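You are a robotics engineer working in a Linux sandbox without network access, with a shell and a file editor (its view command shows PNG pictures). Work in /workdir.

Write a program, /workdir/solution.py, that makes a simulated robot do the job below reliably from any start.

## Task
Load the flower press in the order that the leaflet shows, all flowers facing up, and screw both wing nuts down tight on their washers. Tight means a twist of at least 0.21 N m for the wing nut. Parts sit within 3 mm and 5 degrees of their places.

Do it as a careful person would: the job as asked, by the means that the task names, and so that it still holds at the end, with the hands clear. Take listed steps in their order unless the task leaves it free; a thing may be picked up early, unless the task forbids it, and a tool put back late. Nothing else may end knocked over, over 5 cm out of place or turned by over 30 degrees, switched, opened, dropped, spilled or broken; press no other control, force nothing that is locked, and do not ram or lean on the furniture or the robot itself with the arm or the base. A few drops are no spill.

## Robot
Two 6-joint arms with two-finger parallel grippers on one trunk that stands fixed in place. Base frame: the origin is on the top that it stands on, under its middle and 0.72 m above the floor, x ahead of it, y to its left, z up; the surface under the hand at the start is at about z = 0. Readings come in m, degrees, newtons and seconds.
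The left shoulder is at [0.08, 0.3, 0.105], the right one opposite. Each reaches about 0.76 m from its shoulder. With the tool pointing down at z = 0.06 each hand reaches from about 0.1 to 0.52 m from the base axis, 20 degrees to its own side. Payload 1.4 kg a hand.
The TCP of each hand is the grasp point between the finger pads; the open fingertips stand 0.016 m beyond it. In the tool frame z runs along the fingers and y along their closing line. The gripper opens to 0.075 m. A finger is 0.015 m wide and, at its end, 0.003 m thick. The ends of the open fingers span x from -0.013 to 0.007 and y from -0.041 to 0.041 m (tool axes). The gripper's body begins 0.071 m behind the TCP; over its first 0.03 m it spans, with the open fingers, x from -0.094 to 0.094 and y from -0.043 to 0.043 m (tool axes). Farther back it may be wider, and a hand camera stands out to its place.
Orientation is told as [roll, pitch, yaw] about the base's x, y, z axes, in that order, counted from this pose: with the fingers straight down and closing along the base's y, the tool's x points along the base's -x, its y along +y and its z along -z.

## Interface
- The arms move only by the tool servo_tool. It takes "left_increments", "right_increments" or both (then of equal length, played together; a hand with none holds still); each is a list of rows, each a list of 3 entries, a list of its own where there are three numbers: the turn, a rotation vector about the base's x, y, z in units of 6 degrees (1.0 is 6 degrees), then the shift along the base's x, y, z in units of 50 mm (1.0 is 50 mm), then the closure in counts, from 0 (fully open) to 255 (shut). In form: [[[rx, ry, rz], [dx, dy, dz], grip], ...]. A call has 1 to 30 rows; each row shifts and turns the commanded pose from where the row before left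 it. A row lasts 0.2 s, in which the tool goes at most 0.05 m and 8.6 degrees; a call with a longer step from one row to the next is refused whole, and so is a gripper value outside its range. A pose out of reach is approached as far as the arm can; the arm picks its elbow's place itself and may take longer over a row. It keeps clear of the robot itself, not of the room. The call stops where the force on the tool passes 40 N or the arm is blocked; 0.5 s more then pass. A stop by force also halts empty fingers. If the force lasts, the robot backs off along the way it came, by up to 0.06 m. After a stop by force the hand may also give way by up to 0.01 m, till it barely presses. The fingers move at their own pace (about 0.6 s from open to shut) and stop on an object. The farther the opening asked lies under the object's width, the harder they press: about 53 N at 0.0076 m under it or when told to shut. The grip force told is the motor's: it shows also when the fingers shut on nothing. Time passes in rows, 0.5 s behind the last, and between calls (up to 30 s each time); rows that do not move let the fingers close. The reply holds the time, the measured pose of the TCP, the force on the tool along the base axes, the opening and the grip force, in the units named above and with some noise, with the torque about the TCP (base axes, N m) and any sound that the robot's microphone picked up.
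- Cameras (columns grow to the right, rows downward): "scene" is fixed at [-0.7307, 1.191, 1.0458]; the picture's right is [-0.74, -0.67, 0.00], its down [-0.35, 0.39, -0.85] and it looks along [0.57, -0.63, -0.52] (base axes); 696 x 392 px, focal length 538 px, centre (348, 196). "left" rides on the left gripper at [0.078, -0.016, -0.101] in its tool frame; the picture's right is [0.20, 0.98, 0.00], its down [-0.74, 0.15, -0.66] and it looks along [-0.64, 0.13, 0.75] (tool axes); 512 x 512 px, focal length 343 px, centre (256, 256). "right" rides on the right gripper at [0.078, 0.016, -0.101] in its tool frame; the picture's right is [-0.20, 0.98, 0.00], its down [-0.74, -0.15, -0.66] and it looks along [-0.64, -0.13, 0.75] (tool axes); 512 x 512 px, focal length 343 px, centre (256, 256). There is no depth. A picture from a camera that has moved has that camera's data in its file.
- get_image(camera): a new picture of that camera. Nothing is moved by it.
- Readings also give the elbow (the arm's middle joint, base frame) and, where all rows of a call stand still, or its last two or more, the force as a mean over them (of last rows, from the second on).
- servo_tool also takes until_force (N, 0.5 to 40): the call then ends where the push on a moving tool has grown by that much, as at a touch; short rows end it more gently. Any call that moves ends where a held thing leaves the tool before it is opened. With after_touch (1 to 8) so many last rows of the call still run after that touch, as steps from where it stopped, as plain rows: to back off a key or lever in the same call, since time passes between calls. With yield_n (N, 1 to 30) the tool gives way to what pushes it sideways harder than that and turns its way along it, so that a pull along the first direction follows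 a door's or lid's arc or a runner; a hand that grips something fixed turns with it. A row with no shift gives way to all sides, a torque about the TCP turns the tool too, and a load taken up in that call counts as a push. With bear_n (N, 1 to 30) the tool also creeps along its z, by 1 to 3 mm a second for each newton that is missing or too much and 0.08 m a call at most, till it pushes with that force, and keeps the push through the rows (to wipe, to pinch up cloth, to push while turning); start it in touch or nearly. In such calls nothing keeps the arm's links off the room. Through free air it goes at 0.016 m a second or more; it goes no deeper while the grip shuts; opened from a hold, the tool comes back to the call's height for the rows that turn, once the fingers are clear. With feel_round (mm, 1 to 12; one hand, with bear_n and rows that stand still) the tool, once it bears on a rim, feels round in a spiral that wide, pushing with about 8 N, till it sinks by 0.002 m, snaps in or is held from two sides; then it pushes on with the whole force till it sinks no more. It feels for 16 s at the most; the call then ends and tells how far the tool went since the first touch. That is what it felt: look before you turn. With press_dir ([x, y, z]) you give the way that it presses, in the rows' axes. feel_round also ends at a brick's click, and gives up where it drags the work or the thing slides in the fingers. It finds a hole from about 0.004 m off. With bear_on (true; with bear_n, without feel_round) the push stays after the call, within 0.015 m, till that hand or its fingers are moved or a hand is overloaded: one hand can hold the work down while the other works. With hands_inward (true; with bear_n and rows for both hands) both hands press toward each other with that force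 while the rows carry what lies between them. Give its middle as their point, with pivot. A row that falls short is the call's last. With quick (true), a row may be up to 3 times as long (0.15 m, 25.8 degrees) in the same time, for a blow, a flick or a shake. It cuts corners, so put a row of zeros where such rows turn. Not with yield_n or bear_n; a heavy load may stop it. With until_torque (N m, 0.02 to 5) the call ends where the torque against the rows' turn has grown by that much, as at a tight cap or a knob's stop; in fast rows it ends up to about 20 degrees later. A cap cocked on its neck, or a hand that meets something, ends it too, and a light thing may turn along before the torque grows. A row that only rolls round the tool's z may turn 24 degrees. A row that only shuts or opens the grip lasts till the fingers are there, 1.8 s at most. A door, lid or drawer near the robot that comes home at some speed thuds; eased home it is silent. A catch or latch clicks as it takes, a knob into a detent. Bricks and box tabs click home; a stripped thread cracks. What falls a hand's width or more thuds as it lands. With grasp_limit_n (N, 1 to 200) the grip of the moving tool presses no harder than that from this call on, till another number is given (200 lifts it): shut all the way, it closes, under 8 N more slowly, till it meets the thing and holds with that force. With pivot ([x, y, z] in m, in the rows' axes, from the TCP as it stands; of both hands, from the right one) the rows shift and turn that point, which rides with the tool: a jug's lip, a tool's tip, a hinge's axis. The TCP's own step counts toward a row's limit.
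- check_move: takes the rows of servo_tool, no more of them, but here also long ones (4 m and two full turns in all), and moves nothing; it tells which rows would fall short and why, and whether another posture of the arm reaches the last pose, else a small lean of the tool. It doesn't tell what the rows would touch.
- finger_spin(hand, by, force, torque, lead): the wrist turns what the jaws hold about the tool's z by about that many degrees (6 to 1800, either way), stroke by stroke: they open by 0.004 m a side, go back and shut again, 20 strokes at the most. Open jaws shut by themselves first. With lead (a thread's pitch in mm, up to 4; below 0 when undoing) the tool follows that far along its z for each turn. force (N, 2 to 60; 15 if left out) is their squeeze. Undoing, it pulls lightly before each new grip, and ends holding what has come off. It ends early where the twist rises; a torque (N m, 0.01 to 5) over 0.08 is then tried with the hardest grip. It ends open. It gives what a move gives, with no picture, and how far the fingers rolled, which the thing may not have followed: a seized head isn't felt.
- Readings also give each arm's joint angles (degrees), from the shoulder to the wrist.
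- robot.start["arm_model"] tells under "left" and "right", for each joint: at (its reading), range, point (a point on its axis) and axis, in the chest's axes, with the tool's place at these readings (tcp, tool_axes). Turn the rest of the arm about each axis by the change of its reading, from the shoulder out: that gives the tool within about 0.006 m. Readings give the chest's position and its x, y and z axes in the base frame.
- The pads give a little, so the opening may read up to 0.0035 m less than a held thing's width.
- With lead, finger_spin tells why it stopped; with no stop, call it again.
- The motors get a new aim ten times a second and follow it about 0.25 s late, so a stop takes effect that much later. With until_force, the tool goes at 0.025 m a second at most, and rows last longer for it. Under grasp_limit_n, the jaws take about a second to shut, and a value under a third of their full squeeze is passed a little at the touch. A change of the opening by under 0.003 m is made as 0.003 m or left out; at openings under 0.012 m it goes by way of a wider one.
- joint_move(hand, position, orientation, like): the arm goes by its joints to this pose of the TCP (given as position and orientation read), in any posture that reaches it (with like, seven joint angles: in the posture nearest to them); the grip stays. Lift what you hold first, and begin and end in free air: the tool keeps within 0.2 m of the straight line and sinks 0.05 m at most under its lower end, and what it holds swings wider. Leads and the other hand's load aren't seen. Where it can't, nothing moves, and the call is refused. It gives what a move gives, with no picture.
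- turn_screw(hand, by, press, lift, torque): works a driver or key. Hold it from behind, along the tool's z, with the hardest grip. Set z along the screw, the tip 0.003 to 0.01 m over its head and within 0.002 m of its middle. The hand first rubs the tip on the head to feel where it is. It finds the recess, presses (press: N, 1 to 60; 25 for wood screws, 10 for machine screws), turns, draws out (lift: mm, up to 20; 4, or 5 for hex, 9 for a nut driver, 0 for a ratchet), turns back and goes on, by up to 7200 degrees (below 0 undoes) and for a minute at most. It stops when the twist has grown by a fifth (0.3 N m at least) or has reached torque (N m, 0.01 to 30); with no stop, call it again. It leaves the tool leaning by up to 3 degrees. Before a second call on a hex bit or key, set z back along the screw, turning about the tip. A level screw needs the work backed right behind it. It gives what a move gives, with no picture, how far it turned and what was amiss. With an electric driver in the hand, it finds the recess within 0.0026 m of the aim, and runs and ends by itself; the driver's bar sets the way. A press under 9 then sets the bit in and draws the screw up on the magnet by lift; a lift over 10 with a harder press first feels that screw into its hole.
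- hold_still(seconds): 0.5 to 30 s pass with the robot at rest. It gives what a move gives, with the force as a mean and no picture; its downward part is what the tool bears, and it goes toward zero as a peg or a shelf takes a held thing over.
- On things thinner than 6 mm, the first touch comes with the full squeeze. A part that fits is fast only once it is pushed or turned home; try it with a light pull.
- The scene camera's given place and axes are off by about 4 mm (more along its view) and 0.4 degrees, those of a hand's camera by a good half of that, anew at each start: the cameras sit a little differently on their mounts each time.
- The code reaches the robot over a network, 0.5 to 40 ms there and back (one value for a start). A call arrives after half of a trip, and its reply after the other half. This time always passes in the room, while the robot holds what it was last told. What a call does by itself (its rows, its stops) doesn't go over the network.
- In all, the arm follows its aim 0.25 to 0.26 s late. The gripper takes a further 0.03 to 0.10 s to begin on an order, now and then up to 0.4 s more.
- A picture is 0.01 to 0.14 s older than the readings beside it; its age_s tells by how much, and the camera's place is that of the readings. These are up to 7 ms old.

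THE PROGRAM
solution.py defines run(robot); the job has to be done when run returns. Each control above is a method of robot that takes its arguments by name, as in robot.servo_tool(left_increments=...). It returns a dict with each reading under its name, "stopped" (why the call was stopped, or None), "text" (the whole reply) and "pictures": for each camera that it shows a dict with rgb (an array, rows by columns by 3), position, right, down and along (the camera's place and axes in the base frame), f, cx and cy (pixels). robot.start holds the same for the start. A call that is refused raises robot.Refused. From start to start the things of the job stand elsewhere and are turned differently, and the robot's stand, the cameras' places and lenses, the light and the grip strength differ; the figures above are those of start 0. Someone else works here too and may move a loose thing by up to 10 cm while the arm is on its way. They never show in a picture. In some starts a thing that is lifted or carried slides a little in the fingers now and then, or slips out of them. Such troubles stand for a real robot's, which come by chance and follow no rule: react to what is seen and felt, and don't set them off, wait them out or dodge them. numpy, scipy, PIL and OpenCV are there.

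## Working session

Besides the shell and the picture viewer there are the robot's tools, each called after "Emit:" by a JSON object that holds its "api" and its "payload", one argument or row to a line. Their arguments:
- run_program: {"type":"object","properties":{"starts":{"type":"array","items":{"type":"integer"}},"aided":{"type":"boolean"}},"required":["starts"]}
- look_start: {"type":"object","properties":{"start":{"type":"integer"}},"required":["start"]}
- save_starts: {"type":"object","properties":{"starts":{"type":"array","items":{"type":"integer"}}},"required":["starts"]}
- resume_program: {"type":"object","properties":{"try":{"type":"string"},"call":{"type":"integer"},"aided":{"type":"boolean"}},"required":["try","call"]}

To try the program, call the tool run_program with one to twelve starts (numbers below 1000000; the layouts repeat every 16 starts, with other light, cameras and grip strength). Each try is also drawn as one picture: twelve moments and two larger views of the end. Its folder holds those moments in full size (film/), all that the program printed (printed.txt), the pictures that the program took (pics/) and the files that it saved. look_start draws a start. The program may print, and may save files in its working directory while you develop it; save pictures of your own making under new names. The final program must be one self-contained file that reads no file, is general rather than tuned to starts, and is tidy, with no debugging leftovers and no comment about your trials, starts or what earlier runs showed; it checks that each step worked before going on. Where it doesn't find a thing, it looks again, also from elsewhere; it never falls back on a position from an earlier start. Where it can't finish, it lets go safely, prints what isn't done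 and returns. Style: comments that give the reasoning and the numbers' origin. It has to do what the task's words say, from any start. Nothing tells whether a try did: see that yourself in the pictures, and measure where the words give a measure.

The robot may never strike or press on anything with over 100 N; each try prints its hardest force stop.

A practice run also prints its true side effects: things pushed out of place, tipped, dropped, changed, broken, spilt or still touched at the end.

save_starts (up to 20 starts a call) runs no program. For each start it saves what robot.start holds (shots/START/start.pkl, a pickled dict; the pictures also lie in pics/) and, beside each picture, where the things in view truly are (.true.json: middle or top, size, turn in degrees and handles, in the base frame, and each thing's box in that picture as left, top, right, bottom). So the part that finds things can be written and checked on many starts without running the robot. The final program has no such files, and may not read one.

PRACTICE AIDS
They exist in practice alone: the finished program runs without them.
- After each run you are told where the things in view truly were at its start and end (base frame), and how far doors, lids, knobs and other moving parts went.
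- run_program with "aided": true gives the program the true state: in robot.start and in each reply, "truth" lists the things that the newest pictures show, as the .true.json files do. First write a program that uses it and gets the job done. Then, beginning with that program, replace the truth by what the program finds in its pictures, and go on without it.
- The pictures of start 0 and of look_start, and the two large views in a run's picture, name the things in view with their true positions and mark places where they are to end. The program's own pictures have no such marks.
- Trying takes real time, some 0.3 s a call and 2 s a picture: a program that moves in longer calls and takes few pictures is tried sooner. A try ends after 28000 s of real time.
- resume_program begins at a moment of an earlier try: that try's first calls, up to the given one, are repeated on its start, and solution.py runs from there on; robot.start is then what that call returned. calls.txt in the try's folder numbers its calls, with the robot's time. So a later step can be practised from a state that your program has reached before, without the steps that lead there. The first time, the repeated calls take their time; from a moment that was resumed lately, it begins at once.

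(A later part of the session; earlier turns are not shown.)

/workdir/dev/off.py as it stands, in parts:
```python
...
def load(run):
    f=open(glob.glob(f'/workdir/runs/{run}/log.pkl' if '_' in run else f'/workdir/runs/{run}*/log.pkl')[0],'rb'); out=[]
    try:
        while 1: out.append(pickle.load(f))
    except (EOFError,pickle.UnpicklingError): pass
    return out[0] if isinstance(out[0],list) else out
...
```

```bash
cd /workdir/dev; cat p7_press.py; cat dbg.py e17.py full.py build.py
```

```text
# ---------------------------------------------------------------------------
# The job
# ---------------------------------------------------------------------------

TRIES = 6                        # of each step
# From where the leaflet is read: x, y, z, yaw and pitch for the left arm, mirrored for the right.
READING = ((0.02, 0.20, 0.39, -30, 62), (0.00, 0.20, 0.39, -45, 62), (-0.03, 0.20, 0.35, -15, 70),
           (-0.03, 0.15, 0.35, -35, 70))

# The job asks for 0.21 N m. Up to 0.47 the fingers stay on the wings and the thread takes no harm.
TIGHT = 0.36
SQUEEZE_PER_TWIST = 40           # N per N m: the wings pry the fingers apart, which tells the twist a second time
FORK = 0.015                     # the fingers' opening beside the hub, which is 13.8 mm across
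FORK_LAG = 33                    # degrees that they then turn before their edges meet the wings
STROKE = 195                     # degrees: half a turn of the nut, and a run-up
PITCH = 1 * MM                   # of the thread


class Job(Workplace):
    def persist(self, what, step, done):
        """Repeats a step until a look shows that it has worked."""
        for _ in range(TRIES):
            try:
                step()
            except Trouble as trouble:
                self.recover(trouble)
            if done():
                self.stray = None
                debug('DONE', what, self.main.reply['time_s'])
                return
        raise Trouble(f"{what} has failed {TRIES} times")

    def survey(self):
        for arm in (self.helper, self.main):
            for view in self.calibrate(arm):
                self.note(view, "pad", [RAIL_TOP + 3 * MM])
        view = self.press_view()
        base = Fit(SHEET, shift(0, 0, BASE_TOP) @ self.press, [view], (0, 0, 1, 2 * MM, 2 * MM, 0), (8, 6, 4, 2.5))
        self.press = shift(0, 0, -BASE_TOP) @ base.pose
        self.measure_press(view)

    def read_order(self):
        """The layers as the leaflet shows them, from the bottom up."""
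        for arm in (self.main, self.helper):
            self.use(arm).rise()
            arm.swing(0)
            order = None
            for x, y, z, yaw, pitch in READING:
                goal = tool_pose((x, y * arm.side, z), yaw * arm.side, pitch)
                if order is None and arm.room(goal) > JOINT_MARGIN:
                    arm.move(goal)
                    order = read_leaflet(arm.look())
            arm.swing(0)
            if order:
                return order
        raise Trouble("the leaflet can't be read")

    # -- strips and washers --------------------------------------------------

    def enter_bolts(self, seat, depth):
        """Brings the held part, which is to end at seat, onto the bolts until their tips are depth into it."""
        arm, part = self.main, self.main.load
        holes = carry(seat, part.holes)

        def at(height):
            return shift(0, 0, BOLT_TOP + height - holes[0, 2]) @ seat @ inverse(part.in_hand)

        def entered():
            now = carry(self.track(arm), part.holes)
            debug('entered', (now - holes)[:, :2].ravel() * 1e3, (now[:, 2] - BOLT_TOP) * 1e3)
            return np.abs(now - holes)[:, :2].max(), now[:, 2].max() < BOLT_TOP - depth / 2

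        arm.travel(at(8 * MM))
        for _ in range(6):
            self.track(arm)
            arm.settle(at(2 * MM), carry(part.in_hand, part.holes), 0.6 * MM, 1.2 * MM)
            arm.move(at(-depth), 0.02)
            aside, deep = entered()
            if aside < 1.5 * MM and not deep:
                arm.move(at(-depth - MM), 0.02)
                aside, deep = entered()
            if aside < 3 * MM and deep:
                return
            arm.move(at(6 * MM), 0.03)
        raise Trouble(f"the {part.name} does not go onto the bolts")

    def slide_down(self, seat):
        """Lowers the held part along the bolts until the fingertips all but touch the stack, and lets go."""
        arm, part = self.main, self.main.load
        goal = seat @ inverse(part.in_hand)
        lowest = carry(goal, np.vstack(finger_shape(part.width, [(0, 2)]).pieces))[:, 2].min()
        gap, start = max(self.top - lowest, 0) + MM, arm.pose[2, 3] - goal[2, 3]
        # In one long move the hand would stray sideways by 2 mm, more than the holes' clearance.
        for height in np.linspace(start, gap, max(int((start - gap) / 0.012), 0) + 2)[1:]:
            arm.move(shift(0, 0, height) @ goal, 0.05)
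        self.release(arm)

    def add_layer(self, name):
        model = Strip(name)

        def seat():
            return shift(0, 0, self.top + model.thickness) @ self.press

        def step():
            strip = self.find(name)
            self.take(strip)
            if strip.in_hand[1, 1] < 0:   # it could only be taken the other way round
                strip.in_hand = strip.in_hand @ turn(EZ, 180)
            self.enter_bolts(seat(), 4.5 * MM)
            self.slide_down(seat())

        def done():
            view = self.press_view()
            fit = Fit(model.shape, seat(), [view], [0.5, 0.5, 1, MM, MM, MM], (4, 2.5, 1.5))
            off = carry(fit.pose, model.holes) - carry(seat(), model.holes)
            debug('placed', name, sp(inverse(seat()) @ fit.pose), round(fit.support, 2), print_on(view, fit.pose)[0])
            if fit.support < 0.45 or np.abs(off).max() > 2.5 * MM or print_on(view, fit.pose)[0] != name:
                return False
            self.top += model.thickness
            self.measure_press(view)
            return True

        self.hint = np.zeros(3)
        self.persist(f"laying the {name}", step, done)
        self.left[name] -= 1

    def add_washer(self, side):
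        model = Washer()

        def step():
            washer = self.find("washer")
            self.take(washer)
            held = tool_pose(np.zeros(3), -90 * self.main.side) @ washer.in_hand
            seat = shift(self.bolt(side)[:2], self.top + washer.thickness) @ turn(EZ, heading(held[:3, 0]))
            self.enter_bolts(seat, 3.5 * MM)
            self.slide_down(seat)

        def done():
            self.main.aim_opening(0.06)
            view, seat = self.press_view(), shift(self.bolt(side)[:2], self.top + model.thickness)
            fit = Fit(Shape(WASHER.pieces), seat, [view], [1, 1, 0, MM, MM, MM])
            debug('washer', sp(inverse(seat) @ fit.pose), round(fit.support, 2))
            self.measure_press(view)
            model.pose = fit.pose
            return fit.support > 0.45 and apart(seat, fit.pose) < 4 * MM

        self.turn_to(side)
        self.hint = self.bolt(side) - 0.1 * EX
        self.persist("putting a washer on", step, done)
        self.fitted.append(model)
        self.left["washer"] -= 1

    # -- wing nuts -----------------------------------------------------------

    def study(self, nut):
        """One picture leaves it open which way a nut lies, so it is looked at from two sides, and a third if need be."""
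        spot, views, relief = carry(nut.pose, 8 * MM * EZ), [], self.relief(loose=False)
        for _ in range(3):
            view = self.look_at(spot, views, CARRY_HEIGHT)
            if view is None:
                break
            views.append(view)
            if len(views) > 1:
                found = [Nut().seen(nut.refit(views), view)]
                found += [other for view in views for other in find_nuts(view, relief, spot[2], views, spot)]
                best = max(found, key=lambda other: other.support)
                debug('study', len(views), [(round(o.tilt), round(o.support, 2)) for o in found], sp(best.pose)[3:], round(heading(best.pose[:3, 0])))
                nut.pose, nut.support = best.pose, best.support
                if best.support > 0.5:
                    break
        if nut.support < 0.45:
            self.mistaken.append(shift(spot))
            raise Lost(nut, "does not show where it was believed to be")

    def set_upright(self, nut, side):
        """Sets the held nut down on the lid, halfway to its bolt, on the rim of its seat and as nearly
        upright as the hand can hold it there."""
        def tipped(tilt, yaw):
            rim = 6.9 * MM * abs(np.sin(np.radians(tilt)))
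            return shift(self.bolt(0.45 * side)[:2], self.top + rim + 0.5 * MM) @ turn(EZ, yaw) @ turn(EX, tilt)

        arm = self.main
        self.track(arm, needed=False)
        way = min((1, -1), key=lambda way: (tipped(30 * way, 0) @ inverse(nut.in_hand))[2, 2])
        yaws = sorted(range(-180, 180, 15), key=lambda yaw: abs(wrap(yaw - heading((arm.pose @ nut.in_hand)[:3, 0]))))
        place = self.first_place(arm, nut, nut.in_hand, [tipped(tilt * way, yaw) for tilt in range(15, 41, 5)
                                                         for yaw in yaws], self.relief())
        if place is None:
            raise Trouble("the wing nut can't be set upright")
        debug('upright at', round(angle_between(place[:3, 2], EZ)), round(tool_yaw(place @ inverse(nut.in_hand))))
        self.lay(arm, place)
        nut.pose = shift(place[:2, 3], self.top) @ turn(EZ, nut.wings)

    def bring_nut_nearer(self, nut):
        """Has either arm move a nut to a place from which the main arm can take it by the wings."""
        def as_it_falls(place):
            lying = shift(carry(place, 8 * MM * EZ)) @ turn(EZ, heading(np.cross(EZ, place[:3, 2])))
            return nut.resting(lying @ turn(EX, Nut.TILTS[0]) @ shift(0, 0, -8 * MM), relief)

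        relief, suits = self.relief(loose=False), self.suits_main(nut, nut.useful_grips)
        if not any(self.move_part(arm, nut, lambda place: suits(place if nut.tilt < 20 else as_it_falls(place)))
                   for arm in (self.main, self.helper)):
            self.mistaken.append(nut.pose)
            raise Lost(nut, "lies where neither hand gets at it")

    def take_nut(self, side):
        """Ends with a nut upright between the fingers. The nuts lie on their sides, and the hand can't
        lean far enough to take one like that and screw it on, so it is first stood up on the lid."""
        for _ in range(5):
            nut = self.find("wing nut")
            self.study(nut)
            upright = nut.tilt < 20
            if upright:
                nut.pose = nut.resting(shift(nut.pose[:3, 3]) @ turn(EZ, nut.wings), self.relief(loose=False))
            nut.spread = (1, 1, 6, 3 * MM, 3 * MM, 0.3 * MM) if upright else Nut.spread
            grip = self.choose(self.main, nut, nut.useful_grips(nut.pose))
            if grip is None:
                self.bring_nut_nearer(nut)
                continue
            self.pick(self.main, grip)
            if upright:
                return nut
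            self.set_upright(nut, side)
        raise Trouble("the wing nut does not come to stand upright")

    def fork(self, side, height, yaw):
        """The hand over a nut whose seat is at height, with the fingers' edges equally far from the bolt."""
        return tool_pose([*self.bolt(side)[:2], height + 5.5 * MM + TIP], yaw) @ shift(3.3 * MM, 0, 0)

    def stroke_start(self, side):
        """The yaw from which the wrist can make a whole stroke, with the camera on the robot's side."""
        def possible(start):
            return all(self.main.room(self.fork(side, height, start - back)) > JOINT_MARGIN + 2
                       for back in (0, STROKE / 2, STROKE + 12) for height in (BOLT_TOP + 0.01, self.top))

        start = next(filter(possible, sorted(range(0, 210, 3), key=lambda start: abs(start - STROKE / 2))), None)
        if start is None:
            raise Trouble("the wrist has too little room at the bolt")
        return start

    def stroke(self, poses, start, degrees, **options):
        """Turns clockwise through poses(yaw), 7.4 degrees a row after a gentle first one."""
        turns = np.linspace(min(3.5, degrees / 3), degrees, max(int(np.ceil((degrees - 3.5) / 7.4)) + 1, 3))
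        return self.main.follow([poses(start - turned) for turned in [*turns, degrees]], **options)

    def seen_on_bolt(self, side, nut):
        """Whether the nut shows squarely on the bolt. With its axis known, one picture tells its height."""
        views, spread = [self.main.look()], (0, 0, 8, 0.2 * MM, 0.2 * MM, MM)
        best = None
        if nut.pose is not None:
            guesses = [shift(self.bolt(side)[:2], nut.pose[2, 3] + up * MM) @ turn(EZ, nut.wings + by)
                       for up in (0, -1, 1) for by in (0, -8, 8)]
            best = best_fit(NUT, guesses, views, spread, (4, 2.5, 1.5), 0.55)
        if best is None or best.support < 0.45:
            guesses = [shift(self.bolt(side)[:2], height) @ turn(EZ, wings) for wings in range(0, 180, 12)
                       for height in np.linspace(self.top + WASHER_THICKNESS, BOLT_TOP, 4)]
            best = best_fit(NUT, guesses, views, spread, (4, 2.5, 1.5), 0.6)
        debug('on bolt', round(best.pose[2, 3] * 1e3, 1), round(heading(best.pose[:3, 0])), round(best.support, 2), 'expected', nut.pose is not None and (round(nut.pose[2, 3] * 1e3, 1), round(nut.wings)))
        if best.support > 0.42:
            nut.pose = best.pose
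        return best.support > 0.42

    def start_thread(self, side, start):
        """Sets an upright nut on a bolt's tip and gives it half a turn under a light push."""
        def at(height, yaw=start):
            wings = heading((tool_pose(np.zeros(3), yaw) @ nut.in_hand)[:3, 0])
            return shift(self.bolt(side)[:2], BOLT_TOP + height) @ turn(EZ, wings) @ inverse(nut.in_hand)

        arm, nut = self.main, self.take_nut(side)
        # Brass shows poorly against the lid's wood, so its place in the hand is measured over the mat.
        arm.travel(tool_pose((0, 0.16 * arm.side, CARRY_HEIGHT), start - 90))
        self.track(arm)
        arm.travel(at(0.012))
        self.measure_press(arm.look())
        miss = arm.settle(at(1.5 * MM), carry(nut.in_hand, nut.holes), 0.5 * MM, MM)
        # It sinks 1.5 mm onto the tapered tip. The arm is soft: aiming 4 mm lower pushes with about 10 N.
        for height in (-1.5 * MM, -4 * MM):
            arm.move(at(height), 0.02)
        debug('on tip', round(miss, 1), (carry(arm.pose @ nut.in_hand, np.zeros(3)) - self.bolt(side)) * 1e3, arm.force)
        self.stroke(lambda yaw: at(-5.5 * MM, yaw), start, 180)
        debug('turned', (carry(arm.pose @ nut.in_hand, np.zeros(3)) - self.bolt(side)) * 1e3, arm.force, arm.torque)
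        arm.move(arm.pose, 0.02)
        nut.pose, arm.load = arm.pose @ nut.in_hand, None
        arm.set_opening(MAX_OPENING)
        return nut

    def twist(self):
        """What the wrist's motors feel about the upright, in N m, friction included."""
        self.main.send([self.main.aim] * 2)
        return self.main.torque[2]

    def fork_stroke(self, side, nut, start):
        """Gripping the wing tips, the fingers slip at 0.3 N m. So they straddle the hub like a fork and
        push the wings round with their edges, for half a turn or until the twist has risen to TIGHT."""
        def poses(yaw):
            return self.fork(side, max(nut.pose[2, 3] - PITCH / 4, self.top + WASHER_THICKNESS), yaw)

        def first_yaw():
            # Closing 15 degrees short of the wings, the fingers can't press on a nut that is already tight.
            return min(start, start + 8 - (start + 8 - (nut.wings - FORK_LAG + 15)) % 180)

        arm, end = self.main, start - STROKE
        arm.aim_opening(MAX_OPENING)
        arm.travel(poses(first_yaw()))
        if not self.seen_on_bolt(side, nut):
            raise Lost(nut, "is not on its bolt")
        if abs(wrap(first_yaw() - tool_yaw(arm.pose))) > 20:
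            return
        yaw = first = first_yaw()
        arm.settle(poses(first), [[0, side * 0.01, TIP] for side in (-1, 1)], level=0.9 * MM, tries=4)
        arm.set_opening(FORK, grasp_limit_n=HARDEST)
        if arm.opening < FORK + 3 * MM:
            stopped = self.stroke(poses, first, first - end, until_torque=0.15)
            felt, yaw = [self.twist()], first + wrap(tool_yaw(arm.pose) - first + 100) - 100
            debug('stroke', round(first), round(yaw), stopped, arm.torque, arm.squeeze, arm.opening, arm.force)
            seated = stopped or arm.squeeze > 0.08 * SQUEEZE_PER_TWIST
            nut.free_twists += [] if seated else felt
            while seated:
                by_wrist = np.mean(felt[-2:]) - np.median(nut.free_twists or [0.11])
                debug('  twist', round(yaw), round(by_wrist, 2), arm.squeeze, arm.opening, (arm.pose[:3, 3] - poses(yaw)[:3, 3]) * 1e3)
                nut.tight = (by_wrist + arm.squeeze / SQUEEZE_PER_TWIST) / 2 > TIGHT
                if nut.tight or yaw < end - 8 or arm.opening > FORK + 4.5 * MM:
                    break
                self.stroke(poses, yaw, 4)
                felt, yaw = felt + [self.twist()], yaw - 4
        turned = max(wrap(nut.wings - FORK_LAG - first + 15, 180) - 15 + first - yaw, 0)
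        nut.pose = nut.pose @ shift(0, 0, -PITCH * turned / 360) @ turn(EZ, -turned)
        arm.set_opening(MAX_OPENING)

    def screw_down(self, side, nut, start):
        """It has 5 mm of thread to go: ten strokes, and two or three to tighten."""
        for _ in range(20):
            self.fork_stroke(side, nut, start)
            if nut.tight:
                return
        raise Trouble("the wing nut does not come tight")

    def add_nut(self, side):
        def step():
            nonlocal nut
            self.use(self.main).aim_opening(MAX_OPENING)
            self.main.travel(self.fork(side, BOLT_TOP + 0.01, start))
            if not self.seen_on_bolt(side, nut):
                nut = self.start_thread(side, start)
            self.screw_down(side, nut, start)

        self.turn_to(side)
        nut, start = Nut(), self.stroke_start(side)
        debug('start', self.main.hand, start)
        self.hint = self.bolt(side) * 0.5 - 0.11 * EX
        self.persist("screwing a wing nut on", step, lambda: nut.tight)
        self.fitted.append(nut)
        self.left["wing nut"] -= 1
        return nut

    def prove_nut(self, side, nut):
        """Drawing the second nut down may have eased the first, so it is tried once more."""
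        self.turn_to(side)
        self.use(self.main)
        nut.tight = False
        self.persist("tightening a wing nut again", lambda: self.screw_down(side, nut, self.stroke_start(side)),
                     lambda: nut.tight)

    def work(self):
        self.survey()
        order = self.read_order()
        checkpoint(self, 'read')
        for name in order:
            self.add_layer(name)
        checkpoint(self, 'lid')
        for side in (-1, 1):
            self.add_washer(side)
        checkpoint(self, 'washers')
        self.nuts()

    def nuts(self):
        first = self.add_nut(1)
        checkpoint(self, 'nut')
        self.add_nut(-1)
        self.prove_nut(1, first)

    def withdraw(self):
        """Leaves both hands empty, raised and away from the press."""
        for arm in sorted(self.arms, key=lambda arm: arm is not self.active):
            try:
                if arm.load:
                    # With no free place for it, it is let go just above what lies under it.
                    arm.move(arm.load.resting(arm.pose @ arm.load.in_hand, self.relief(), 2 * MM)
                             @ inverse(arm.load.in_hand), 0.05)
                    self.release(arm)
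                self.park(arm)
            except Trouble as trouble:
                print(f"The {arm.hand} arm stays where it is: {trouble}.")


def run(robot):
    job = None
    try:
        job = Job(robot)
        job.work()
        print("The press is loaded as the leaflet shows, and both wing nuts are tight.")
    except Trouble as trouble:
        print(f"Not finished: {trouble}.")
        if job:
            print("Still to be fitted:", ", ".join(f"{count} x {name}" for name, count in job.left.items() if count))
    if job:
        job.withdraw()
import pickle,sys
np.set_printoptions(linewidth=200,suppress=True,precision=2)
def show(t): return np.r_[np.degrees(t[:3]),t[3:]*1e3]
def sp(T): return show(twist_between(np.eye(4),T))
DBG=open('debug.txt','w')
def debug(*a): print('[%d #%d]'%(len(LOG)-1,SPY[0].n),*a,file=DBG,flush=True)
SPY=[]
class Spy:
    def __init__(s,robot): s.r=robot; s.start=robot.start; s.Refused=robot.Refused; s.f=open('replies.txt','w'); s.n=0; s.truth=None; SPY.append(s)
    def __getattr__(s,name):
        fn=getattr(s.r,name)
        def call(**k):
            r=fn(**k); s.n+=1
            if r.get('truth'): s.truth=r['truth']
            a={x:(np.round(np.sum([np.r_[np.array(w[0])*6,np.array(w[1])*50] for w in y],0),2).tolist(),len(y),y[-1][2]) if x.endswith('increments') else y for x,y in k.items()}
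            other='right_' if 'left' in str(k) else 'left_'
            s.f.write('#%d %s %s\n   stopped=%r %s\n'%(s.n,name,a,r.get('stopped'),' | '.join(l for l in r['text'].split('\n') if not l.startswith((other,'chest')) and 'elbow:' not in l) if name!='get_image' else '')); s.f.flush()
            return r
        return call
REAL_LOOK=Arm.look
LOG=[]; LOGF=open('log.pkl','wb')
def look(a,afresh=False,tag=''):
    v=REAL_LOOK(a,afresh); tag=tag or sys._getframe(1).f_code.co_name; v.fixed=v.surprise is not None; v.n=len(LOG)
    if afresh or not v.fixed or np.abs(show(v.surprise)).max()>2.5: debug('look',len(LOG),a.hand[0],tag,show(v.surprise) if v.fixed else 'UNFIXED')
    d=dict(tag=tag,hand=a.hand,rgb=cv2.imencode('.png',v.rgb.astype(np.uint8))[1],fixed=v.fixed,f=v.f,centre=v.centre,pose=v.pose,tool=v.tool,opening=a.opening,truth=getattr(a.robot,'truth',None)); pickle.dump(d,LOGF); LOGF.flush(); LOG.append(0); return v
Arm.look=look
def spy(a,target,dist,yaw,pitch,pixel=(256,110)):
    T=tool_pose((0,0,0),yaw,pitch); C=T@a.camera
    ray=unit(C[:3,:3]@np.r_[(np.array(pixel)-256)/343,1])
    return shift(np.array(target)-dist*ray-C[:3,3])@T
def things(robot,name):
    t=robot.truth; t=t['things'] if isinstance(t,dict) else t
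    return [x for x in t if name in x['name'] and x['centre'][2]>-.02]
def flat(o,depth=0):
    """objects -> plain data"""
    if isinstance(o,(Arm,)): return ('Arm',o.hand)
    return o
def checkpoint(job,name):
    """Saves the job's state; resume at call SPY[0].n."""
    import io
    class P(pickle.Pickler):
        def persistent_id(s,o):
            if isinstance(o,Spy): return 'robot'
            if isinstance(o,type) and globals().get(o.__name__) is o: return 'c:'+o.__name__
            for k in('SHEET','BOARD','NUT','WASHER'):
                if o is globals()[k]: return 'c:'+k
    def plain(o):
        return o
    for a in job.arms: a.reply={k:v for k,v in a.reply.items() if k!='pictures'}; a.tip_views=[None]*len(a.tip_views)
    with open('ck_%s.pkl'%name,'wb') as f: P(f,protocol=2).dump((SPY[0].n,job))
    debug('checkpoint',name,SPY[0].n)
def restore(robot,path):
    class U(pickle.Unpickler):
        def persistent_load(s,k): return robot if k=='robot' else globals()[k[2:]]
    n,job=U(open(path,'rb')).load(); robot.n=n
    return job
REAL_PLAY=Arm.play_rows; MOVF=open('moves.pkl','wb')
def play_rows(a,aims,**o):
    before=(a.aim,a.told,a.joints)
    try: return REAL_PLAY(a,aims,**o)
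    finally:
        pickle.dump(dict(n=SPY[0].n,hand=a.hand,before=before,aims=aims[-4:],count=len(aims),told=a.told,joints=a.joints,options=o,force=a.force,torque=a.torque,stopped=a.reply['stopped'],load=a.load.name if a.load else None,by=sys._getframe(2).f_code.co_name+'/'+sys._getframe(3).f_code.co_name,t=a.reply['time_s']),MOVF); MOVF.flush()
Arm.play_rows=play_rows
def restore_any(robot,name):
    import glob
    for p in sorted(glob.glob('/workdir/runs/*/ck_%s.pkl'%name),reverse=True):
        try: job=restore(robot,p)
        except Exception as e: continue
        a=job.active
        if np.abs(np.array(a.reply[a.hand+'_position'])-robot.start[a.hand+'_position']).max()<.0004 and abs(a.reply['time_s']-robot.start['time_s'])<3:
            debug('restored',p); fresh=Job.__new__(Job)
            for k,v in dict(stray=None).items():
                if not hasattr(job,k): setattr(job,k,v)
            for a in job.arms: a.kin.limits[2,0]=np.radians(32)
            return job
    raise SystemExit('no checkpoint')
def run(robot):
    robot=Spy(robot); job=restore_any(robot,'washers')
    try: job.nuts()
    except Trouble as e: print('TROUBLE',e); debug('TROUBLE',e)
    job.withdraw()
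REAL_RUN=run
def run(robot): REAL_RUN(Spy(robot))
import sys,glob
parts=sorted(glob.glob('/workdir/dev/p[0-9]*_*.py'))
src=''.join(open(p).read() for p in parts)
for e in sys.argv[1:]: src+='\n\n'+open('/workdir/dev/'+e).read()
open('/workdir/solution.py','w').write(src)
compile(src,'solution.py','exec')
```

```bash
cd /workdir/dev; cat ed.py rp.sh lg.py off.py; ls /workdir/runs | tail -20; cat /workdir/runs/029_start110/debug.txt | cut -c1-220
```

```text
def sub(f,a,b):
    s=open(f).read(); assert s.count(a)==1,(f,a[:60],s.count(a)); open(f,'w').write(s.replace(a,b))
def span(f,a,z,b):
    """replace from the start of a up to the start of z"""
    s=open(f).read(); assert s.count(a)==1,(f,a[:60],s.count(a)); i=s.index(a); j=s.index(z,i+len(a)) if z else len(s); open(f,'w').write(s[:i]+b+s[j:])
#!/bin/bash
# rp.sh run from to
awk -v a=$2 -v b=$3 '/^#/{n=substr($1,2)+0} n>=a&&n<=b' /workdir/runs/$1/replies.txt | sed -E "s/(left|right)_//g; s/\| wrist_torque[^|]*//; s/\| (left|right) joints allow.*//; s/stopped=None //; s/servo_tool \{'increments': //; s/gripper_width/w/; s/finger_force/ff/; s/position/p/; s/orientation/o/; s/joint angles/j/; s/time_s/t/" | paste - - | sed 's/\t */ /' | cut -c1-${4:-300}
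import sys,pickle,glob,cv2,numpy as np
# lg.py run cols scale idx[:x0,y0,x1,y1] ...
exec(open('/workdir/dev/off.py').read()); log=load(sys.argv[1]); cols,scale=int(sys.argv[2]),float(sys.argv[3]); ims=[]
for a in sys.argv[4:]:
    k,_,box=a.partition(':'); d=log[int(k)]; im=pic(d)[...,::-1]
    if box: x0,y0,x1,y1=map(int,box.split(',')); im=im[y0:y1,x0:x1]
    im=cv2.resize(np.ascontiguousarray(im),None,fx=scale,fy=scale,interpolation=cv2.INTER_AREA if scale<1 else cv2.INTER_CUBIC)
    cv2.putText(im,'%s %s'%(k,d['tag']),(4,14),0,.5,(0,255,0),1); ims.append(im)
h=max(i.shape[0] for i in ims); w=max(i.shape[1] for i in ims); rows=(len(ims)+cols-1)//cols
S=np.zeros((rows*h,cols*w,3),np.uint8)
for k,im in enumerate(ims): S[k//cols*h:k//cols*h+im.shape[0],k%cols*w:k%cols*w+im.shape[1]]=im
cv2.imwrite('/tmp/s.png',S)
import sys,pickle,glob,json
import numpy as np
exec(''.join(open(p).read() for p in sorted(glob.glob('/workdir/dev/p[0-9]*_*.py'))))
np.set_printoptions(linewidth=200,suppress=True,precision=2)
class Fake:
    def __init__(s,n): s.start=pickle.load(open(f'/workdir/shots/{n}/start.pkl','rb'))
def arms(n=0,mat=None):
    r=Fake(n); mat=shift(.275,.05,0) if mat is None else mat
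    return Arm(r,'left',mat),Arm(r,'right',mat)
def load(run):
    f=open(glob.glob(f'/workdir/runs/{run}/log.pkl' if '_' in run else f'/workdir/runs/{run}*/log.pkl')[0],'rb'); out=[]
    try:
        while 1: out.append(pickle.load(f))
    except (EOFError,pickle.UnpicklingError): pass
    return out[0] if isinstance(out[0],list) else out
def pic(d): return d['rgb'] if d['rgb'].ndim==3 else cv2.imdecode(d['rgb'],1)
def views(run,idx=None):
    out=[]; log=load(run)
    for d in (log if idx is None else [log[k] for k in idx]):
        v=View(dict(rgb=pic(d),f=d['f'],cx=d['centre'][0]+.5,cy=d['centre'][1]+.5,right=EX,down=EY,along=EZ,position=np.zeros(3)))
        v.pose,v.tool,v.d=d['pose'],d['tool'],d; v.clear&=~grown(finger_shape(d['opening']).mask(v,v.tool),3); v.clear[385:]=False; out.append(v)
    return out

def draw(v,items,scale=2,box=None):
    im=cv2.resize(v.rgb.astype(np.uint8)[...,::-1].copy(),None,fx=scale,fy=scale,interpolation=cv2.INTER_CUBIC)
    for shape,pose in items:
        _,px,n=shape.outline(v,pose)
        for p,m,ok in zip(px,n,v.shows(px)):
            q=(p+.5)*scale-.5; cv2.circle(im,tuple(np.round(q*16).astype(int).tolist()),12,(0,255,0) if ok else (0,0,255),-1,cv2.LINE_AA,4)
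    if box is not None: x0,y0,x1,y1=(np.array(box)*scale).astype(int); im=im[max(y0,0):y1,max(x0,0):x1]
    return im
def sheet(ims,cols):
    h=max(i.shape[0] for i in ims); w=max(i.shape[1] for i in ims); rows=(len(ims)+cols-1)//cols
    S=np.zeros((rows*h,cols*w,3),np.uint8)
    for k,im in enumerate(ims): S[k//cols*h:k//cols*h+im.shape[0],k%cols*w:k%cols*w+im.shape[1]]=im
    cv2.imwrite('/tmp/s.png',S)
def show(t): return np.r_[np.degrees(t[:3]),t[3:]*1e3]
def sp(T): return show(twist_between(np.eye(4),T))
def debug(*a): print('     ',*a)
def loadall(p):
    f=open(p,'rb'); out=[]
    try:
        while 1: out.append(pickle.load(f))
    except (EOFError,pickle.UnpicklingError): pass
    return out
def scatter(pts,xr,yr,size=(250,220)):
    im=np.full((size[1],size[0],3),255,np.uint8); f=lambda x,y:(int((x-xr[0])/(xr[1]-xr[0])*size[0]),int((yr[1]-y)/(yr[1]-yr[0])*size[1]))
    cv2.line(im,f(xr[0],0),f(xr[1],0),(180,)*3); cv2.line(im,f(0,yr[0]),f(0,yr[1]),(180,)*3)
    for y in(-.5,.5): cv2.line(im,f(xr[0],y),f(xr[1],y),(230,)*3)
    for x,y,c in pts: cv2.circle(im,f(x,y),2,cv2.cvtColor(np.uint8([[[c*47%180,255,200]]]),cv2.COLOR_HSV2BGR)[0,0].tolist(),-1)
    cv2.rectangle(im,(0,0),(size[0]-1,size[1]-1),(0,0,0)); return im
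def job_from(path,robot=None):
    class U(pickle.Unpickler):
        def persistent_load(s,k): return robot if k=='robot' else globals()[k[2:]]
        def find_class(s,m,n): return globals()[n] if n in globals() and m not in('numpy','builtins') and not m.startswith('numpy') else super().find_class(m,n)
    return U(open(path,'rb')).load()[1]
025_start103
025_start105
025_start107
025_start108
025_start109
025_start110
025_start111
025_start96
025_start97
025_start99
026_start108
026_start109
026_start110
026_start98
027_start108
027_start109
027_start110
027_start98
028_start110
029_start110
[-1 #364] restored /workdir/runs/027_start110/ck_washers.pkl
[-1 #364] start right 141
[0 #367] on bolt 50.1 60 0.23 expected False
[1 #370] note wing nut [  90.93   16.1    35.59 -134.87   45.44    8.4 ] 0.65 101 0 False
[1 #370] note wing nut [ 98.54 -73.13 -42.46 -55.78  54.68  15.44] 0.55 86 0 False
[1 #370] note wing nut [  91.49   16.37   35.3  -135.06   45.69    8.16] 0.64 100 1 False
[1 #370] note wing nut [ 97.85 -73.21 -43.15 -55.66  54.39  15.56] 0.56 90 1 False
[3 #380] study 2 [(95, np.float64(0.58)), (97, np.float64(0.6)), (97, np.float64(0.6))] [-135.81   46.86    7.86] 32
[3 #383] grip right wing nut True 30 -238 [-128.     32.57   19.8 ] 59
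[4 #386] hover wing nut [  87.95   13.2    36.58 -135.32   46.43    6.43] 0.53
[5 #388] hover wing nut [  87.7    11.89   36.76 -135.08   45.81    6.69] 0.58
[6 #395] down [ 0.14  0.64 -1.03 -0.22  0.19  0.36] 0.47 [-0.74  0.27  0.41  1.71  3.79 -2.92]
[6 #396] closed 0.0 41.4
[6 #397] RECOVER the wing nut was missed by the right hand
[7 #401] on bolt 53.0 108 0.23 expected False
[8 #406] note wing nut [  89.2    49.58   50.95 -137.5    48.47    9.01] 0.57 123 0 False
[8 #406] note wing nut [106.41 -84.05 -37.36 -53.35  55.2   16.11] 0.52 67 1 False
[8 #406] note wing nut [123.01 -97.48 -30.61  -1.41  -9.62  66.34] 0.47 60 0 False
[8 #406] note wing nut [  88.93   49.62   50.63 -137.63   48.35    9.28] 0.57 123 1 False
[8 #406] note wing nut [106.39 -83.95 -37.33 -53.32  55.24  16.06] 0.51 67 1 False
[10 #414] study 2 [(98, np.float64(0.57)), (98, np.float64(0.56)), (98, np.float64(0.56))] [-137.04   48.69    7.16] 64
[10 #417] grip right wing nut False 0 64 [-132.54   46.63   22.3 ] 19
[10 #418] move to [ 93.36 -31.38  -8.86 -85.   105.    13.84]
[11 #421] hover wing nut [  91.45   43.33   59.4  -135.98   49.91    4.73] 0.61
[11 #421] RECOVER there is no room for the fingers beside the wing nut
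[12 #426] on bolt 52.4 91 0.19 expected False
[14 #436] study 2 [(98, np.float64(0.6)), (98, np.float64(0.58)), (99, np.float64(0.58))] [-136.89   48.86    6.94] 64
[14 #439] grip right wing nut False 0 64 [-132.38   46.81   22.3 ] 19
[14 #440] move to [ 92.48 -32.45  -7.66 -85.   105.    14.11]
[15 #443] hover wing nut [  91.65   42.39   60.32 -135.85   50.22    3.99] 0.61
[15 #443] RECOVER there is no room for the fingers beside the wing nut
[16 #448] on bolt 52.4 91 0.23 expected False
[18 #458] study 2 [(97, np.float64(0.58)), (99, np.float64(0.57)), (99, np.float64(0.56))] [-136.78   48.72    6.56] 64
[18 #461] grip right wing nut False 0 64 [-132.25   46.68   22.3 ] 19
[18 #462] move to [ 91.91 -32.02  -7.54 -85.   105.    13.93]
[19 #465] hover wing nut [  90.65   43.16   59.58 -135.99   49.82    4.61] 0.63
[19 #465] RECOVER there is no room for the fingers beside the wing nut
[20 #470] on bolt 53.1 89 0.21 expected False
[22 #480] study 2 [(97, np.float64(0.59)), (98, np.float64(0.58)), (98, np.float64(0.58))] [-136.75   48.92    6.67] 63
[22 #483] grip right wing nut False 0 63 [-132.25   46.83   22.3 ] 19
[22 #484] move to [ 91.74 -32.1   -8.51 -85.   105.    13.85]
[23 #487] hover wing nut [  91.6    42.16   61.22 -135.79   49.95    3.89] 0.6
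[23 #487] RECOVER there is no room for the fingers beside the wing nut
[24 #492] on bolt 50.0 21 0.24 expected False
[26 #502] study 2 [(98, np.float64(0.6)), (98, np.float64(0.6)), (98, np.float64(0.6))] [-136.91   48.8     6.89] 63
[26 #505] grip right wing nut False 0 63 [-132.41   46.72   22.3 ] 19
[26 #506] move to [ 92.43 -32.12  -8.37 -85.   105.    13.9 ]
[27 #509] hover wing nut [  91.33   42.29   60.51 -136.12   49.82    4.55] 0.64
[27 #509] RECOVER there is no room for the fingers beside the wing nut
[27 #511] TROUBLE screwing a wing nut on has failed 6 times
```

```bash
cd /workdir; ls shots; ls runs/029_start110 runs/027_start110
```

```text
0
1
10
11
12
13
14
15
2
3
4
5
6
7
8
9
runs/027_start110:
calls.txt
ck_lid.pkl
ck_read.pkl
ck_washers.pkl
debug.txt
film
film.png
log.pkl
moves.pkl
pics
printed.txt
replies.txt
solution.py

runs/029_start110:
calls.txt
debug.txt
film
film.png
log.pkl
moves.pkl
pics
printed.txt
replies.txt
solution.py
```

```bash
cd /workdir/dev; ./rp.sh 029_start110 383 397 330; python3 lg.py 029_start110 3 1.0 4 5 6; python3 - <<'E'
import json,glob,numpy as np
for n in range(16):
    t=json.load(open(glob.glob(f'/workdir/shots/{n}/pics/*scene*.true.json')[0]))
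    t=t['things'] if isinstance(t,dict) else t
    print(n,[ {k:(np.round(v,3).tolist() if k in('centre',) else v) for k,v in x.items() if k in('centre','turn','tilt','turn_deg','tilt_deg','yaw')} for x in t if 'nut' in x['name']])
print([x for x in t if 'nut' in x['name']])
E
```

```text
#383 check_move {'increments': ([33.62, -40.76, 162.0, -88.65, 552.55, -109.44], 4, 0)} every row is in reach
#384 ([13.92, -16.3, 168.39, -62.35, 555.09, -33.11], 27, 104)} t: 448.0 | p: [0.1746, 0.0822, 0.0991] | o: [0.7, -31.2, 121.3] | force: [-3.1, -5.7, -2.0] | w: 0.0441 | ff: 0.0 | j: [67.5, 16.4, 0.0, 92.9, 51.6, 64.8, -49.7] 
#385 ([3.88, -7.65, -1.65, -24.51, -2.17, -55.17], 6, 104)} t: 449.7 | p: [0.1445, 0.0764, 0.041] | o: [-7.7, -30.3, 125.7] | force: [3.8, 6.2, 0.0] | w: 0.0441 | ff: 0.1 | j: [74.1, 11.4, 0.0, 113.6, 29.0, 72.0, -45.3] 
#386 get_image {'camera': 'right'} 
#387 ([3.65, -5.76, 0.98, 2.26, 1.28, 3.06], 2, 104)} t: 450.8 | p: [0.1471, 0.0785, 0.0436] | o: [-14.9, -29.7, 129.5] | force: [2.8, 5.7, 1.1] | w: 0.0441 | ff: 0.1 | j: [75.9, 8.5, 0.0, 117.9, 23.2, 76.6, -46.0] 
#388 get_image {'camera': 'right'} 
#389 ([-0.23, 0.11, -1.46, -2.58, -3.22, -23.28], 5, 104)} t: 452.4 | p: [0.1454, 0.0746, 0.0238] | o: [-15.1, -29.3, 129.1] | force: [2.7, -1.4, 10.4] | w: 0.0441 | ff: 0.0 | j: [76.3, 9.6, 0.0, 121.6, 18.4, 77.4, -45.4] 
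#390 ([0.06, 0.86, 0.38, -0.31, -0.07, -1.2], 2, 104)} t: 453.3 | p: [0.1463, 0.0739, 0.0231] | o: [-15.3, -29.7, 129.0] | force: [-1.5, -2.7, 12.0] | w: 0.0441 | ff: 0.1 | j: [76.0, 9.3, 0.0, 122.2, 17.7, 77.2, -45.3] 
#391 ([0.4, -0.42, -0.12, 2.03, 2.94, 2.53], 2, 104)} t: 454.2 | p: [0.1469, 0.0742, 0.0236] | o: [-15.0, -29.5, 128.7] | force: [-1.9, -9.5, 7.0] | w: 0.0444 | ff: 0.1 | j: [75.9, 9.6, 0.0, 121.6, 18.4, 77.1, -45.3] 
#392 ([-0.03, -0.63, 0.69, 0.79, -0.53, -0.27], 2, 104)} t: 455.2 | p: [0.1464, 0.0741, 0.0235] | o: [-15.1, -29.5, 128.8] | force: [0.1, -2.0, 12.9] | w: 0.0444 | ff: 0.3 | j: [76.0, 9.5, 0.0, 121.8, 18.2, 77.1, -45.4] 
#393 ([-0.05, 0.24, -0.71, 0.76, -0.05, 0.05], 2, 104)} t: 456.1 | p: [0.1471, 0.074, 0.0234] | o: [-14.9, -29.6, 128.7] | force: [-2.9, -9.3, 9.8] | w: 0.0444 | ff: 0.3 | j: [75.8, 9.6, 0.0, 121.7, 18.2, 77.0, -45.3] 
#394 ([-0.01, 0.12, 0.18, -1.79, 0.15, -0.07], 2, 104)} t: 457.0 | p: [0.1456, 0.0745, 0.0235] | o: [-14.9, -29.6, 128.9] | force: [-0.9, -6.0, 10.3] | w: 0.0444 | ff: 0.4 | j: [76.1, 9.6, 0.0, 121.7, 18.2, 77.0, -45.3] 
#395 get_image {'camera': 'right'} 
#396 ([0.0, 0.0, 0.0, 0.0, 0.0, 0.0], 1, 255), 'grasp_limit_n': 200} t: 458.5 | p: [0.1473, 0.0781, 0.0231] | o: [-15.8, -30.0, 129.2] | force: [0.2, -1.4, 4.0] | mean force: [-0.44, -1.9, 3.76] | w: 0.0 | ff: 41.4 | j: [76.0, 9.9, 0.0, 121.8, 17.0, 77.2, -45.3] 
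#397 ([0.0, 0.0, 0.0, 0.0, 0.0, 0.0], 1, 104)} t: 459.6 | p: [0.1493, 0.0803, 0.0243] | o: [-16.8, -30.0, 129.6] | force: [1.2, 3.0, 4.0] | mean force: [0.52, 0.44, 3.78] | w: 0.0441 | ff: 0.0 | j: [76.1, 9.9, 0.0, 121.8, 16.4, 77.6, -45.5] 
0 []
1 [{'centre': [0.072, 0.054, 0.005], 'yaw': 112.0, 'tilt': 117}, {'centre': [0.099, 0.158, 0.005], 'yaw': 146.0, 'tilt': 117}]
2 [{'centre': [0.187, 0.066, 0.011], 'yaw': -117.0, 'tilt': 117}, {'centre': [0.08, 0.009, 0.005], 'yaw': -26.0, 'tilt': 117}]
3 [{'centre': [0.067, 0.118, 0.005], 'yaw': -119.0, 'tilt': 117}]
4 [{'centre': [0.14, 0.143, 0.005], 'yaw': -67.0, 'tilt': 117}]
5 [{'centre': [0.096, 0.089, 0.005], 'yaw': 111.0, 'tilt': 117}, {'centre': [0.114, 0.153, 0.005], 'yaw': -105.0, 'tilt': 117}]
6 [{'centre': [0.097, -0.013, 0.005], 'yaw': -6.0, 'tilt': 117}]
7 [{'centre': [0.216, 0.135, 0.011], 'yaw': -102.0, 'tilt': 117}, {'centre': [0.121, -0.071, 0.005], 'yaw': 115.0, 'tilt': 117}]
8 []
9 [{'centre': [0.123, 0.17, 0.005], 'yaw': -117.0, 'tilt': 117}, {'centre': [0.116, -0.067, 0.005], 'yaw': -61.0, 'tilt': 117}]
10 [{'centre': [0.07, -0.048, 0.005], 'yaw': 121.0, 'tilt': 117}, {'centre': [0.143, -0.013, 0.006], 'yaw': -48.0, 'tilt': 98}]
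11 [{'centre': [0.109, -0.058, 0.005], 'yaw': 147.0, 'tilt': 117}]
12 [{'centre': [0.218, 0.265, 0.011], 'yaw': -92.0, 'tilt': 117}]
13 []
14 [{'centre': [0.213, 0.103, 0.011], 'yaw': -68.0, 'tilt': 117}, {'centre': [0.144, 0.09, 0.006], 'yaw': 32.0, 'tilt': 96}]
15 [{'centre': [0.206, 0.098, 0.011], 'yaw': -133.0, 'tilt': 117}]
[{'name': 'wing nut', 'centre': [0.206, 0.098, 0.011], 'size': [0.033, 0.014, 0.017], 'yaw': -133.0, 'tilt': 117, 'foot_top_z': [0.001, 0.021], 'box': [334, 235, 344, 241]}]
```

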